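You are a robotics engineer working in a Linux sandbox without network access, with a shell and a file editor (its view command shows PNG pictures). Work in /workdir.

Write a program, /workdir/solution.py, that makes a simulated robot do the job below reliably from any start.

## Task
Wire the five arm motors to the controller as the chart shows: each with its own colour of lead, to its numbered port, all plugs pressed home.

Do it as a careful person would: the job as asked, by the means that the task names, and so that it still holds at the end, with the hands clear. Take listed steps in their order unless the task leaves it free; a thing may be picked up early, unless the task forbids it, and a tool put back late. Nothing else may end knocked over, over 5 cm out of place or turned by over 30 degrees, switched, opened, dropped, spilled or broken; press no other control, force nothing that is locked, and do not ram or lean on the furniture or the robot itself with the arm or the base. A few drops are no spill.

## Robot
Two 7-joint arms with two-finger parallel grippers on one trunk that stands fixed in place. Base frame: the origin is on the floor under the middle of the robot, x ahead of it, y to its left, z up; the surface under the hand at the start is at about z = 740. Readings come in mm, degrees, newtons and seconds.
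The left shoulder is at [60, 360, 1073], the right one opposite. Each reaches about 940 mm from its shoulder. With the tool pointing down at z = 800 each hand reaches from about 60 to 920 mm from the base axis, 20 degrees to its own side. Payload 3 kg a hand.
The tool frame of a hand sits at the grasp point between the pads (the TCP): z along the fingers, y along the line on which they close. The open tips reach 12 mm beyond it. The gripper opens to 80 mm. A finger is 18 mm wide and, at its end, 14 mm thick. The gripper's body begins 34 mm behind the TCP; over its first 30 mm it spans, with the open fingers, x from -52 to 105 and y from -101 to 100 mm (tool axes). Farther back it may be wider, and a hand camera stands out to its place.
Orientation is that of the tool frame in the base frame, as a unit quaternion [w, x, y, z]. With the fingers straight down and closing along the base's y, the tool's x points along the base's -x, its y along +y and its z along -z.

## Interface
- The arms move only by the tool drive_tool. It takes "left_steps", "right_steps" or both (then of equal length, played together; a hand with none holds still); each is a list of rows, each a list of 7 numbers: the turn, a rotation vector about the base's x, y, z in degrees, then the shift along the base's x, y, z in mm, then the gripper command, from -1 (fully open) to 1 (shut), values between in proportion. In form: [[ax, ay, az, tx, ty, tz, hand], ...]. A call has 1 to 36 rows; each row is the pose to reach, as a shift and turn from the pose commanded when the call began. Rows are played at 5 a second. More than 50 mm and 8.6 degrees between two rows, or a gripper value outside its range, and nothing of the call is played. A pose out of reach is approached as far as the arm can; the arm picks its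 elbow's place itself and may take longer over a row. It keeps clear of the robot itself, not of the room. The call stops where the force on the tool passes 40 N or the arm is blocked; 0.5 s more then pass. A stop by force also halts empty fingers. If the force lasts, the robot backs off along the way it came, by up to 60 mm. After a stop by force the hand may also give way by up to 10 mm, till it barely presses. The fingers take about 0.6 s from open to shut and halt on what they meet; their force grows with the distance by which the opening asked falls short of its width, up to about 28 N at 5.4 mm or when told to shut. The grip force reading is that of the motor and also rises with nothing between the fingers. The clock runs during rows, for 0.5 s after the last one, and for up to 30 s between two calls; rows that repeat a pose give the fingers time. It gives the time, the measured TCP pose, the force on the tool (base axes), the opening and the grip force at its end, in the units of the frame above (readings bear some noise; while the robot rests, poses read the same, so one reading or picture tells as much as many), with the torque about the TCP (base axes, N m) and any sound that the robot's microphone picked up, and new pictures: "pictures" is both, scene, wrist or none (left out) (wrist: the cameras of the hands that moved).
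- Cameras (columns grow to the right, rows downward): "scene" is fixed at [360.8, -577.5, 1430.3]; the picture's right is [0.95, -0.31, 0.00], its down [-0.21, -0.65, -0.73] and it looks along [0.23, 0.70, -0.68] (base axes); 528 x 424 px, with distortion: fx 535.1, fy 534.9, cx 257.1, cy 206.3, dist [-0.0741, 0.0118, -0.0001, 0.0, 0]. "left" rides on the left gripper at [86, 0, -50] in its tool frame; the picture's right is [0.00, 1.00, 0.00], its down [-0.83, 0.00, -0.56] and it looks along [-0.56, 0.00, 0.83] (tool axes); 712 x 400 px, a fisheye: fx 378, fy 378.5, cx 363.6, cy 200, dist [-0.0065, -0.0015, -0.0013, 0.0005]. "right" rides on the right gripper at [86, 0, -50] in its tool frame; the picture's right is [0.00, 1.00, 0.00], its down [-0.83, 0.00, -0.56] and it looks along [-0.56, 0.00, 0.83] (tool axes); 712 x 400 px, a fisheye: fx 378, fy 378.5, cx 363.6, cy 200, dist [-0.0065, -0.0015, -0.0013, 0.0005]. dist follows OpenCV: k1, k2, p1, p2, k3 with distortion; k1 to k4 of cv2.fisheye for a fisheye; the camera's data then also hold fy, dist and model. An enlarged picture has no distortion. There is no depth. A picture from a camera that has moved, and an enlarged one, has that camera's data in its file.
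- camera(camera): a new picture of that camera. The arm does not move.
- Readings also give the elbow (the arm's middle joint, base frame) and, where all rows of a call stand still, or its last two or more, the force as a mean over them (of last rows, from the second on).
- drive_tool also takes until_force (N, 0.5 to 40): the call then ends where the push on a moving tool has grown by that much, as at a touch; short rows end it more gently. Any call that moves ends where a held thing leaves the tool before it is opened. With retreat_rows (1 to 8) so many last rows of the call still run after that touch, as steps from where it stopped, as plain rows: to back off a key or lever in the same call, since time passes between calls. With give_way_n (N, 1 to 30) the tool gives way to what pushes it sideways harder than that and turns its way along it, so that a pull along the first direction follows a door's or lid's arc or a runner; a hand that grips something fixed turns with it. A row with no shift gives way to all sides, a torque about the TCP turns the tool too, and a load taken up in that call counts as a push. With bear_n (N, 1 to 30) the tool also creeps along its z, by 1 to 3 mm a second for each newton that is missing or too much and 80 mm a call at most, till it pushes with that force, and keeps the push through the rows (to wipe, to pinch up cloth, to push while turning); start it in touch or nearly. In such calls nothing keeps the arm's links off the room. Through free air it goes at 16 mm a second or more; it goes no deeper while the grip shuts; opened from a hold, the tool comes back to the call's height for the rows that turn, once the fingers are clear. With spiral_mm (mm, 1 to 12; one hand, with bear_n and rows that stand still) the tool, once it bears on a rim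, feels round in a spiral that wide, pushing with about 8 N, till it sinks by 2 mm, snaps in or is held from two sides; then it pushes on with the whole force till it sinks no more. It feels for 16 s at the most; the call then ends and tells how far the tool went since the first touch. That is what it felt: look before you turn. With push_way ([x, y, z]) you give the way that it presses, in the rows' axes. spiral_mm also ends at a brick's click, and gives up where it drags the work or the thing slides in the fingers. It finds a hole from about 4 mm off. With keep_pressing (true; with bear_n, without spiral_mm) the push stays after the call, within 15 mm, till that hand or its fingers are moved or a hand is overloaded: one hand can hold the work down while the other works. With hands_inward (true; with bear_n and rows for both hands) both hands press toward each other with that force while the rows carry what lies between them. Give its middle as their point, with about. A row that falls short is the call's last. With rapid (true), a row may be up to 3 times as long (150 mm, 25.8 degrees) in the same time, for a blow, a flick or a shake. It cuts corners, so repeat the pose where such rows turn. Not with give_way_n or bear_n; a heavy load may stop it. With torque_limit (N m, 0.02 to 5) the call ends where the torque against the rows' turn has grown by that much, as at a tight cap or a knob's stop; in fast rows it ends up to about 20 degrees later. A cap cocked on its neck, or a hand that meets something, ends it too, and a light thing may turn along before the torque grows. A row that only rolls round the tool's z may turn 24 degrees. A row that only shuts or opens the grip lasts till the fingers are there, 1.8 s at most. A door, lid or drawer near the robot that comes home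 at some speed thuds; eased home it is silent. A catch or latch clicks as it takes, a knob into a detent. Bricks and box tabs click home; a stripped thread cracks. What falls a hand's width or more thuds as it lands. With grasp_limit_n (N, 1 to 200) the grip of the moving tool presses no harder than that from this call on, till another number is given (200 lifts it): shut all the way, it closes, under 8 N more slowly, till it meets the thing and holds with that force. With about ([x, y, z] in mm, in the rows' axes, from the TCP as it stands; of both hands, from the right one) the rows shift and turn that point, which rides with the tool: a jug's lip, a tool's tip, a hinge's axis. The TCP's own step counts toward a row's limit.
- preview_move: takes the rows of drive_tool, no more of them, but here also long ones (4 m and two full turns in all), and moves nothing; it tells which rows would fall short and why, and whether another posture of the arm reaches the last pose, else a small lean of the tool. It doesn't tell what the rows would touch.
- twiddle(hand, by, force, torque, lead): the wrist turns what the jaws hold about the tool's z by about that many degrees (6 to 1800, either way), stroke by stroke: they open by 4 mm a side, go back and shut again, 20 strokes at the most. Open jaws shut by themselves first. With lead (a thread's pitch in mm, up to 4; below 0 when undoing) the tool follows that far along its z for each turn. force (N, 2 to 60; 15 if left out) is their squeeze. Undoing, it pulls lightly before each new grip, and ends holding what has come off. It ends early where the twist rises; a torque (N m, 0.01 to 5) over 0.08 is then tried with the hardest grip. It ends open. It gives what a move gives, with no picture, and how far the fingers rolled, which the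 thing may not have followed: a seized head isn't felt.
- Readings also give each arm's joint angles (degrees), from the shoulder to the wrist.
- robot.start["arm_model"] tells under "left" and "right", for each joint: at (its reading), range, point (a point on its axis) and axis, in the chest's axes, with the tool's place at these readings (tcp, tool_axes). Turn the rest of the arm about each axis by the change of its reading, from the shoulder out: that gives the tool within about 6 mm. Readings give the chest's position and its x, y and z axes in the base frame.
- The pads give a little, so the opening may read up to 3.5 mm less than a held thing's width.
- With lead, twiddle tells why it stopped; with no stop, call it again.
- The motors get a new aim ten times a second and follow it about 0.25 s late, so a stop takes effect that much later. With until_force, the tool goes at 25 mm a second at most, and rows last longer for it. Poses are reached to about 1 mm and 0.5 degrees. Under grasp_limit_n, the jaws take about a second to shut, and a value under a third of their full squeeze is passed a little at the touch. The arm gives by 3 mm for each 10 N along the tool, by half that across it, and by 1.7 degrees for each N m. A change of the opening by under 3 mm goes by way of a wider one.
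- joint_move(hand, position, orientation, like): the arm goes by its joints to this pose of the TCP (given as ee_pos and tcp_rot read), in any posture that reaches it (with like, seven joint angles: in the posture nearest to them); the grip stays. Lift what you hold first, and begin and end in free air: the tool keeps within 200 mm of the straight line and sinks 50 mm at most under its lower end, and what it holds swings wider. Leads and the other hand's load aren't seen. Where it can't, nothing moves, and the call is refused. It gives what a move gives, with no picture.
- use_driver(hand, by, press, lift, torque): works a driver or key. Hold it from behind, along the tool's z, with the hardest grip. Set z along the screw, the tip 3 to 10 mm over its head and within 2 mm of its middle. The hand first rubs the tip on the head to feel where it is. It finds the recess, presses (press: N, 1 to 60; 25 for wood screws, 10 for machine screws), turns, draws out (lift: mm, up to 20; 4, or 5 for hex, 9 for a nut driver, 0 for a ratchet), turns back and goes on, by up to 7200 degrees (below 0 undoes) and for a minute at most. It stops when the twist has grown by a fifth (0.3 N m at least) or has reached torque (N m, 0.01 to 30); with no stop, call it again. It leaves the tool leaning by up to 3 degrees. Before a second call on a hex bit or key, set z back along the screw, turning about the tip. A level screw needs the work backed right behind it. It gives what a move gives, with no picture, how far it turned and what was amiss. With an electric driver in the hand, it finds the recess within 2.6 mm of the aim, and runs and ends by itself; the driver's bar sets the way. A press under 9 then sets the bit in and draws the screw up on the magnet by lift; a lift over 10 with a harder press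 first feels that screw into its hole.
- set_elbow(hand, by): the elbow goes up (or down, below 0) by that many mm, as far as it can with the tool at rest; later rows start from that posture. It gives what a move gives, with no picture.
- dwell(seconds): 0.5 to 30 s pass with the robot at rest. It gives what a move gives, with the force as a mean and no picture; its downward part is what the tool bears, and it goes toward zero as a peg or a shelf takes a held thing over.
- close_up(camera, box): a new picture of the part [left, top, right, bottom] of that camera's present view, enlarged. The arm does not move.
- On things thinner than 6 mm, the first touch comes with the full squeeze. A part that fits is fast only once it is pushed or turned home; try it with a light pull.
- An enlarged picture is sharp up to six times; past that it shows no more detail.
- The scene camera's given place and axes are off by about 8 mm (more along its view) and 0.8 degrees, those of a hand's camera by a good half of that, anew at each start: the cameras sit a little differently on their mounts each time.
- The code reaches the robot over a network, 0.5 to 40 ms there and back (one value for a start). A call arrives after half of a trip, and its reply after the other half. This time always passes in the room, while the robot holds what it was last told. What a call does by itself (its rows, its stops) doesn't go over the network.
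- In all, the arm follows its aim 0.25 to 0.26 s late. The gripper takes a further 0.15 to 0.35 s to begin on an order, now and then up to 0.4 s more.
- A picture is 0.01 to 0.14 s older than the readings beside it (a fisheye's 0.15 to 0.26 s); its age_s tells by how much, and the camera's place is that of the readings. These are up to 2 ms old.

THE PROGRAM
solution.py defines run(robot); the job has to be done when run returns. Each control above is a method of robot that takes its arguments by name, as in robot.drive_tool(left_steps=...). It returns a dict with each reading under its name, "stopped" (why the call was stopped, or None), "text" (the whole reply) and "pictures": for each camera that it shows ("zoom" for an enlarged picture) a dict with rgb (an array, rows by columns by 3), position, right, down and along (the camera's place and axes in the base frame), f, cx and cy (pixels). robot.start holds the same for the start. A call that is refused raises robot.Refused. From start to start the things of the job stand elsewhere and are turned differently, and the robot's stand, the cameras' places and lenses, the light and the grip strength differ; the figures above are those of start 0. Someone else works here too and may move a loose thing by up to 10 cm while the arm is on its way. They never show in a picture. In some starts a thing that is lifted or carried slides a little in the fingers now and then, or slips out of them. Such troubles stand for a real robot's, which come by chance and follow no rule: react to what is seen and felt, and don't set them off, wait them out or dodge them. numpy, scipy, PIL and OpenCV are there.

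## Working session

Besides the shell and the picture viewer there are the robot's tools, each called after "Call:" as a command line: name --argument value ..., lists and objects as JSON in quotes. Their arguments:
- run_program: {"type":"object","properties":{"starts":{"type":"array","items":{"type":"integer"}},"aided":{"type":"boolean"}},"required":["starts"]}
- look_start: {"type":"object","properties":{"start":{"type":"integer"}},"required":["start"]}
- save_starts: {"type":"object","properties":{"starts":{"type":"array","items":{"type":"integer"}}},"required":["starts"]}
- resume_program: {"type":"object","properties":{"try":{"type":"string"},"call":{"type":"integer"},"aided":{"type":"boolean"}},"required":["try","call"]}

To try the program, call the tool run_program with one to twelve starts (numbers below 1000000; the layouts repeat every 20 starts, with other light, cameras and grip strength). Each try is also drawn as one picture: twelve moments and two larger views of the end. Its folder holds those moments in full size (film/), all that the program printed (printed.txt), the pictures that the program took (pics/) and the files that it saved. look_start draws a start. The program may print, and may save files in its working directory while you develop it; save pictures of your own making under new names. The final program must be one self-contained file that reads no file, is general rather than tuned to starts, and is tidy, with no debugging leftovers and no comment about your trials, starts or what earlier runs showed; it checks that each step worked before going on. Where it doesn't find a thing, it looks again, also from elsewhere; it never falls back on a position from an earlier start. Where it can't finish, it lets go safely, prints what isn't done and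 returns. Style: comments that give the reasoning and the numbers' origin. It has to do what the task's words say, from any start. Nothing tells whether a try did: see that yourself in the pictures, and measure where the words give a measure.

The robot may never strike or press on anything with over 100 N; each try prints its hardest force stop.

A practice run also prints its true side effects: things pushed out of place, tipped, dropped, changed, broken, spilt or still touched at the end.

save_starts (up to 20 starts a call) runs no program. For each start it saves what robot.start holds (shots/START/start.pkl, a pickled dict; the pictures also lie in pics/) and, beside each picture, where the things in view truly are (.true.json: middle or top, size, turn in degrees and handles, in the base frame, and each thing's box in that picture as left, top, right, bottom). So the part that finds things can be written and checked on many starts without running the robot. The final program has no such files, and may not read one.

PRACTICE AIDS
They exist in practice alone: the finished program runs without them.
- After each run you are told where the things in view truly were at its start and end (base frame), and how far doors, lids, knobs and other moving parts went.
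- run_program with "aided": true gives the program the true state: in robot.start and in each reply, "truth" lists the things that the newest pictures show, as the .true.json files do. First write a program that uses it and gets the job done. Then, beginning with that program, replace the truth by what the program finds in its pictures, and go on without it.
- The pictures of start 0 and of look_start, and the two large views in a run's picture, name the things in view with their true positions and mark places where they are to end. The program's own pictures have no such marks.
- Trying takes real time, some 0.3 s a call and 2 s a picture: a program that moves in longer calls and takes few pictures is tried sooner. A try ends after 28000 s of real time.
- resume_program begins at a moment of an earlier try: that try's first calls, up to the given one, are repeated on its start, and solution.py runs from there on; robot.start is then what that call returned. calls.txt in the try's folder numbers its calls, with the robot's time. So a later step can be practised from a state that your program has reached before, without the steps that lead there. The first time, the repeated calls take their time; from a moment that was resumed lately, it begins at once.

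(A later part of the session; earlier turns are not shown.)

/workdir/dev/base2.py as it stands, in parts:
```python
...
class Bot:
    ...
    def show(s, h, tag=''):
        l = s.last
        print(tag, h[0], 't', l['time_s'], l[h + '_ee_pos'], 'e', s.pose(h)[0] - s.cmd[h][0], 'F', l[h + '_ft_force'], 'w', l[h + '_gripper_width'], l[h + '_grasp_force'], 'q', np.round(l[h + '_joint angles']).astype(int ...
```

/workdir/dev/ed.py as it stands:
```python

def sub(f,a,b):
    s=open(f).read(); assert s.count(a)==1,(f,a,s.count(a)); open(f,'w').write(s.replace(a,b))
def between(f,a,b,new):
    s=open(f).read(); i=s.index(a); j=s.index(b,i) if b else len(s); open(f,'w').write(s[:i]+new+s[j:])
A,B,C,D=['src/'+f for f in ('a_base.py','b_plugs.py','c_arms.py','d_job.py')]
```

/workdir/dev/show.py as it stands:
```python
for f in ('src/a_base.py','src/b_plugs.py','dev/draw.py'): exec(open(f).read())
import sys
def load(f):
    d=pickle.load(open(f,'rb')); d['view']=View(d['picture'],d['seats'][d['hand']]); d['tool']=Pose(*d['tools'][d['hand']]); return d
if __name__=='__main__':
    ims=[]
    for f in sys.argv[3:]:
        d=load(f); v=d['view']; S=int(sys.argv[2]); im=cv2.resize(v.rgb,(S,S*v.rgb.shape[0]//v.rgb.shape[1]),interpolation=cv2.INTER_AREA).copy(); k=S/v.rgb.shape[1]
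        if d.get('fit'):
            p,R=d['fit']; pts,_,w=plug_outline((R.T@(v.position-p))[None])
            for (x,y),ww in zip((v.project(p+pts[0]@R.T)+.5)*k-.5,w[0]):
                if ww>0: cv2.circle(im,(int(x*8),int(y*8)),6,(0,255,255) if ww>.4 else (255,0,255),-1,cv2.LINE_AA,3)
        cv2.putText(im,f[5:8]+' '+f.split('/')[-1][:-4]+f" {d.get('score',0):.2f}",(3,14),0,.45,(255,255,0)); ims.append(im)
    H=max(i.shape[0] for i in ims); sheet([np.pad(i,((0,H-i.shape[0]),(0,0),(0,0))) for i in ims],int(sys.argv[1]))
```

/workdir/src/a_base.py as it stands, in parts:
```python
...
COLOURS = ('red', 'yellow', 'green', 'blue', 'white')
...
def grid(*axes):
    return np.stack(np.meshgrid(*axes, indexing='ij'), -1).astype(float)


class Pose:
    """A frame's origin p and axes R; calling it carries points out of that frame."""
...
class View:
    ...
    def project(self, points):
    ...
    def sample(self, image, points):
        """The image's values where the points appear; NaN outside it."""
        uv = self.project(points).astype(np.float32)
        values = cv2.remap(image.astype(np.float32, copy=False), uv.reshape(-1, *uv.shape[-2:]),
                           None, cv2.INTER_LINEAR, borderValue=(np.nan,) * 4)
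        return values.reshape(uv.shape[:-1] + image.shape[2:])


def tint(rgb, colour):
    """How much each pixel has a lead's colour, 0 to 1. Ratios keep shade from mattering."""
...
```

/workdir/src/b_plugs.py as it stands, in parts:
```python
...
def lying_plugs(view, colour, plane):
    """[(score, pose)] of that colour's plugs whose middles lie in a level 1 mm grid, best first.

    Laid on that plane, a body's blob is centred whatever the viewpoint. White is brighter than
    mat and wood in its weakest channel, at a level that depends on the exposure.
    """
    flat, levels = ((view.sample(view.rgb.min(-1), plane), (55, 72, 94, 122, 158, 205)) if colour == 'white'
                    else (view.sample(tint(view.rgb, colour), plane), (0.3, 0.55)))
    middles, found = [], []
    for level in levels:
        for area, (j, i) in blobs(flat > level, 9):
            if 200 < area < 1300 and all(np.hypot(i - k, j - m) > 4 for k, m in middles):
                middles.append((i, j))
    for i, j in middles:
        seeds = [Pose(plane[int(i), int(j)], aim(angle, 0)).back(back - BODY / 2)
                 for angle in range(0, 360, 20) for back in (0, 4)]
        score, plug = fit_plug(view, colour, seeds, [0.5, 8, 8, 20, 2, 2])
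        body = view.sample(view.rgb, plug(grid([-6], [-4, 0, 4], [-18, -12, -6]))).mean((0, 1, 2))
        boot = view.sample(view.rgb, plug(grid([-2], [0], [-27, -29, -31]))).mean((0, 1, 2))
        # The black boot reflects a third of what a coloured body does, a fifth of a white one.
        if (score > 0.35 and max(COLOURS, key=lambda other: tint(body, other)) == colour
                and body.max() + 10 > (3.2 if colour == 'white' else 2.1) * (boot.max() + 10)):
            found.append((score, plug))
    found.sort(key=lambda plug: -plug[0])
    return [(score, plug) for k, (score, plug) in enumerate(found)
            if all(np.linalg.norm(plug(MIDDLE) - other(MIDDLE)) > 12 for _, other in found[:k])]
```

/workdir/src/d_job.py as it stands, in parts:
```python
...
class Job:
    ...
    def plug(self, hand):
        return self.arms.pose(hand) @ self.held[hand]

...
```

View /workdir/m.png

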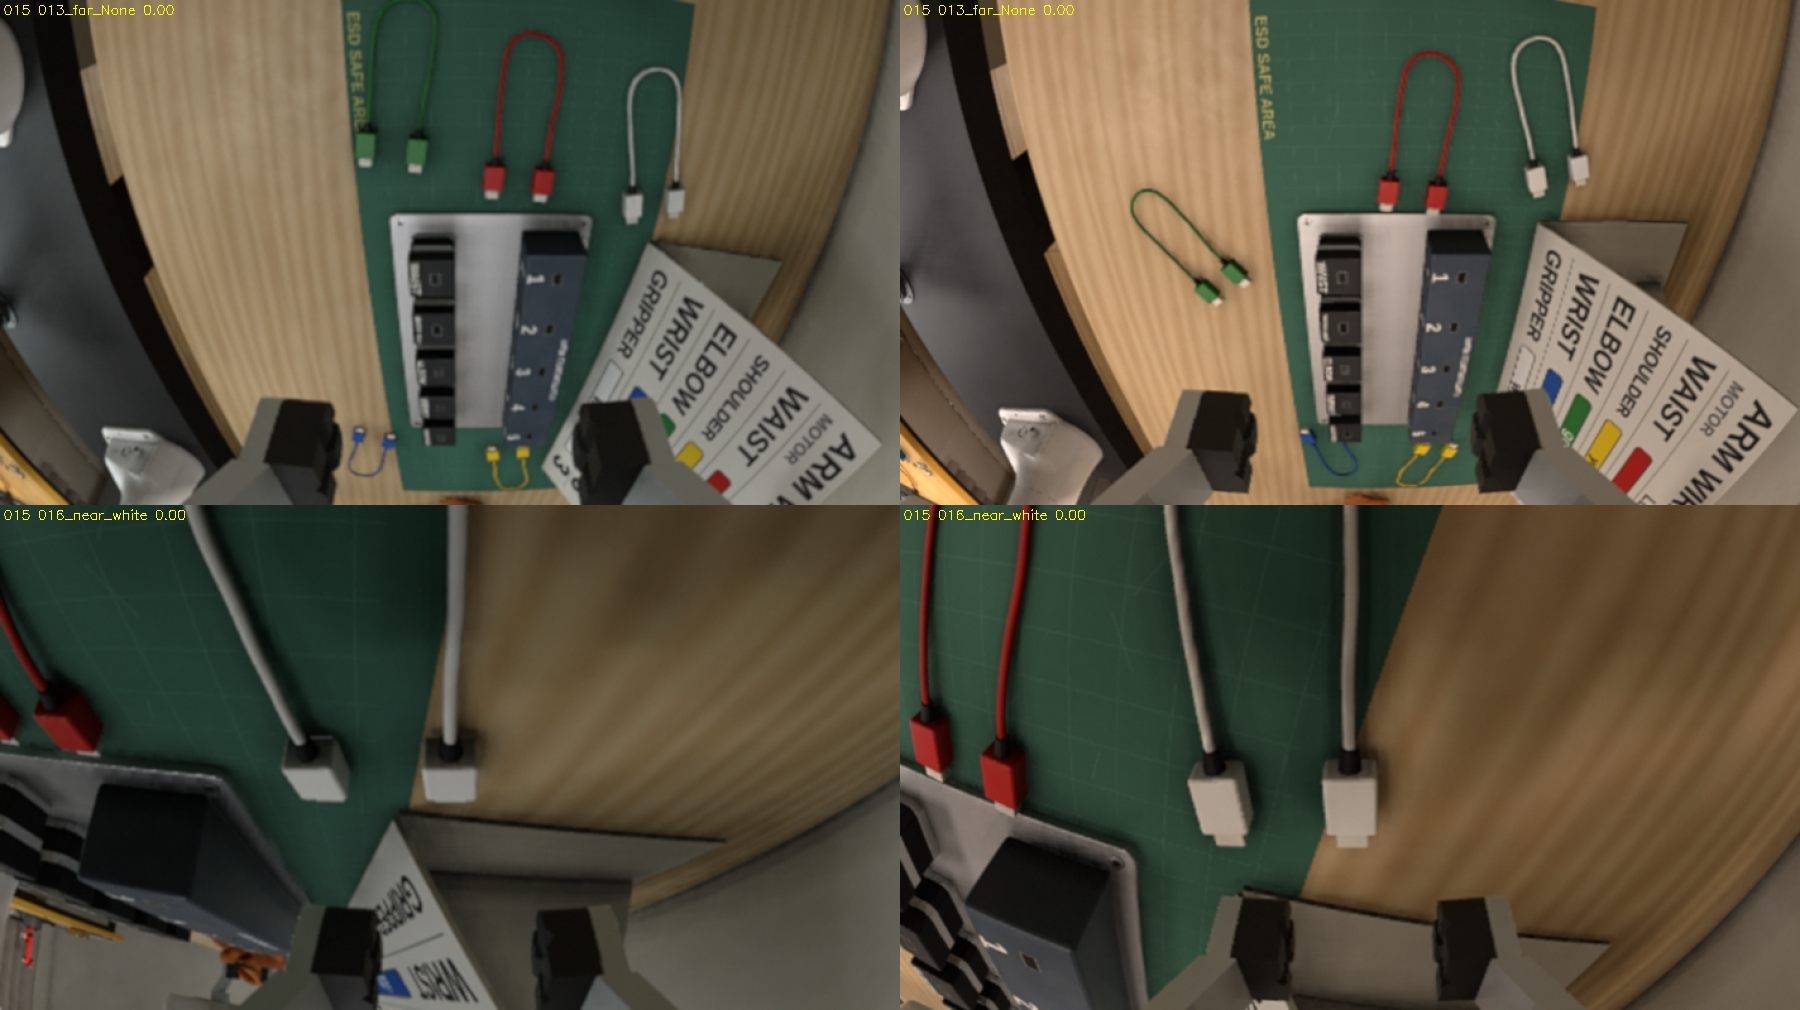

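```bash
cd /workdir; cat > dev/e1.py <<'EOF'
exec(open('dev/ed.py').read())
sub(B,"    middles, found = [], []\n","    middles, found = [np.divide(flat.shape, 2)], []  # the grid is laid round the likeliest place\n")
sub(B,"for back in (0, 4)]","for back in (-2, 3, 8)]")
between(B,"        boot = view.sample","    found.sort(",'''        boot = view.sample(view.rgb, plug(grid([-2], [-1.5, 0, 1.5], [-27, -29, -31]))).max(-1).min()
        # Real plugs come to 0.85 and more, patches of mat, wood or print to about 0.55.
        score += 0.3 * tint(body, colour) + 0.25 * min(np.log((body.max() + 10) / (boot + 10)), 1.5)
        if score > 0.72 and max(COLOURS, key=lambda other: tint(body, other)) == colour:
            found.append((score, plug))
''')
EOF
python3 dev/e1.py; timeout 570 python3 dev/t7.py 'runs/015_*/*far*.pkl' 'runs/015_*/*near*.pkl' 'runs/013*/*lying*.pkl' 2>&1 | cut -c1-220 | tail -50
```

```text
013_start0/014_lying_white.pkl white 2 []
013_start0/060_lying_green.pkl green 2 []
015_start25/013_far_None.pkl white 2 ['1.09 e -2 1 y 2', '0.94 e -1 1 y 2', 'FALSE 0.80 [816. 198. 746.]']
015_start28/014_far_None.pkl blue 2 ['1.25 e -0 -1 y 1', '0.84 e 1 9 y 178']
015_start29/016_near_white.pkl white 2 ['1.24 e 1 0 y 0', '1.14 e 0 -0 y 1', 'FALSE 0.73 [808. 288. 746.]']
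(True, 'white') 22 min score 0.91 mean [-0.6 -0.3  0.3  4.1] max [2.3 2.3 2.9 6.2]
(False, 'white') 24 min score 1.03 mean [-0.3 -0.  -0.1  1.4] max [1.4 1.7 1.9 2.8]
(True, 'green') 22 min score 0.88 mean [-0.7 -1.2 -0.2  1.7] max [2.5 2.  8.9 3. ]
(False, 'green') 2 min score 1.17 mean [-0.4  0.4 -0.4  1.2] max [0.5 0.7 0.6 1.2]
(True, 'red') 20 min score 1.08 mean [-0.6 -0.9  0.8  1.6] max [1.4 1.9 3.4 2. ]
(True, 'yellow') 20 min score 1.09 mean [-0.4 -0.7  0.2  1.6] max [1.5 2.9 1.6 2.1]
(True, 'blue') 20 min score 0.84 mean [-0.7 -1.3  9.7  1.3] max [  3.1   9.3 178.2   2.1]
(False, 'yellow') 20 min score 1.22 mean [ 0.  -0.8  0.   0.6] max [0.8 2.5 0.7 0.7]
```

```bash
cd /workdir; sed -i 's/if score > 0.72 and/if score > 0.8 and/' src/b_plugs.py; python3 - <<'EOF'
exec(open('dev/show.py').read().split("if __name__")[0])
ims=[]
for f in ('059_lying_green','060_lying_green'):
    d=load(f'runs/013_start0/{f}.pkl'); v=d['view']; u=v.project(Pose(*d['board'])([55,-50,0])); ims.append(cv2.resize(cv2.getRectSubPix(v.rgb,(240,240),(float(u[0]),float(u[1]))),(600,600),interpolation=cv2.INTER_CUBIC))
fs=sorted(glob.glob('runs/013_start0/film/*')); print(fs); im=cv2.imread(fs[-1])[...,::-1]; ims.append(cv2.resize(im,(600*im.shape[1]//im.shape[0],600)))
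cv2.imwrite('m.png',np.hstack(ims)[...,::-1])
EOF
```

```text
['runs/013_start0/film/00_0s.png', 'runs/013_start0/film/01_30s.png', 'runs/013_start0/film/02_42s.png', 'runs/013_start0/film/03_53s.png', 'runs/013_start0/film/04_65s.png', 'runs/013_start0/film/05_75s.png', 'runs/013_start0/film/06_87s.png', 'runs/013_start0/film/07_101s.png', 'runs/013_start0/film/08_115s.png', 'runs/013_start0/film/09_131s.png', 'runs/013_start0/film/10_148s.png', 'runs/013_start0/film/11_157s.png']
```

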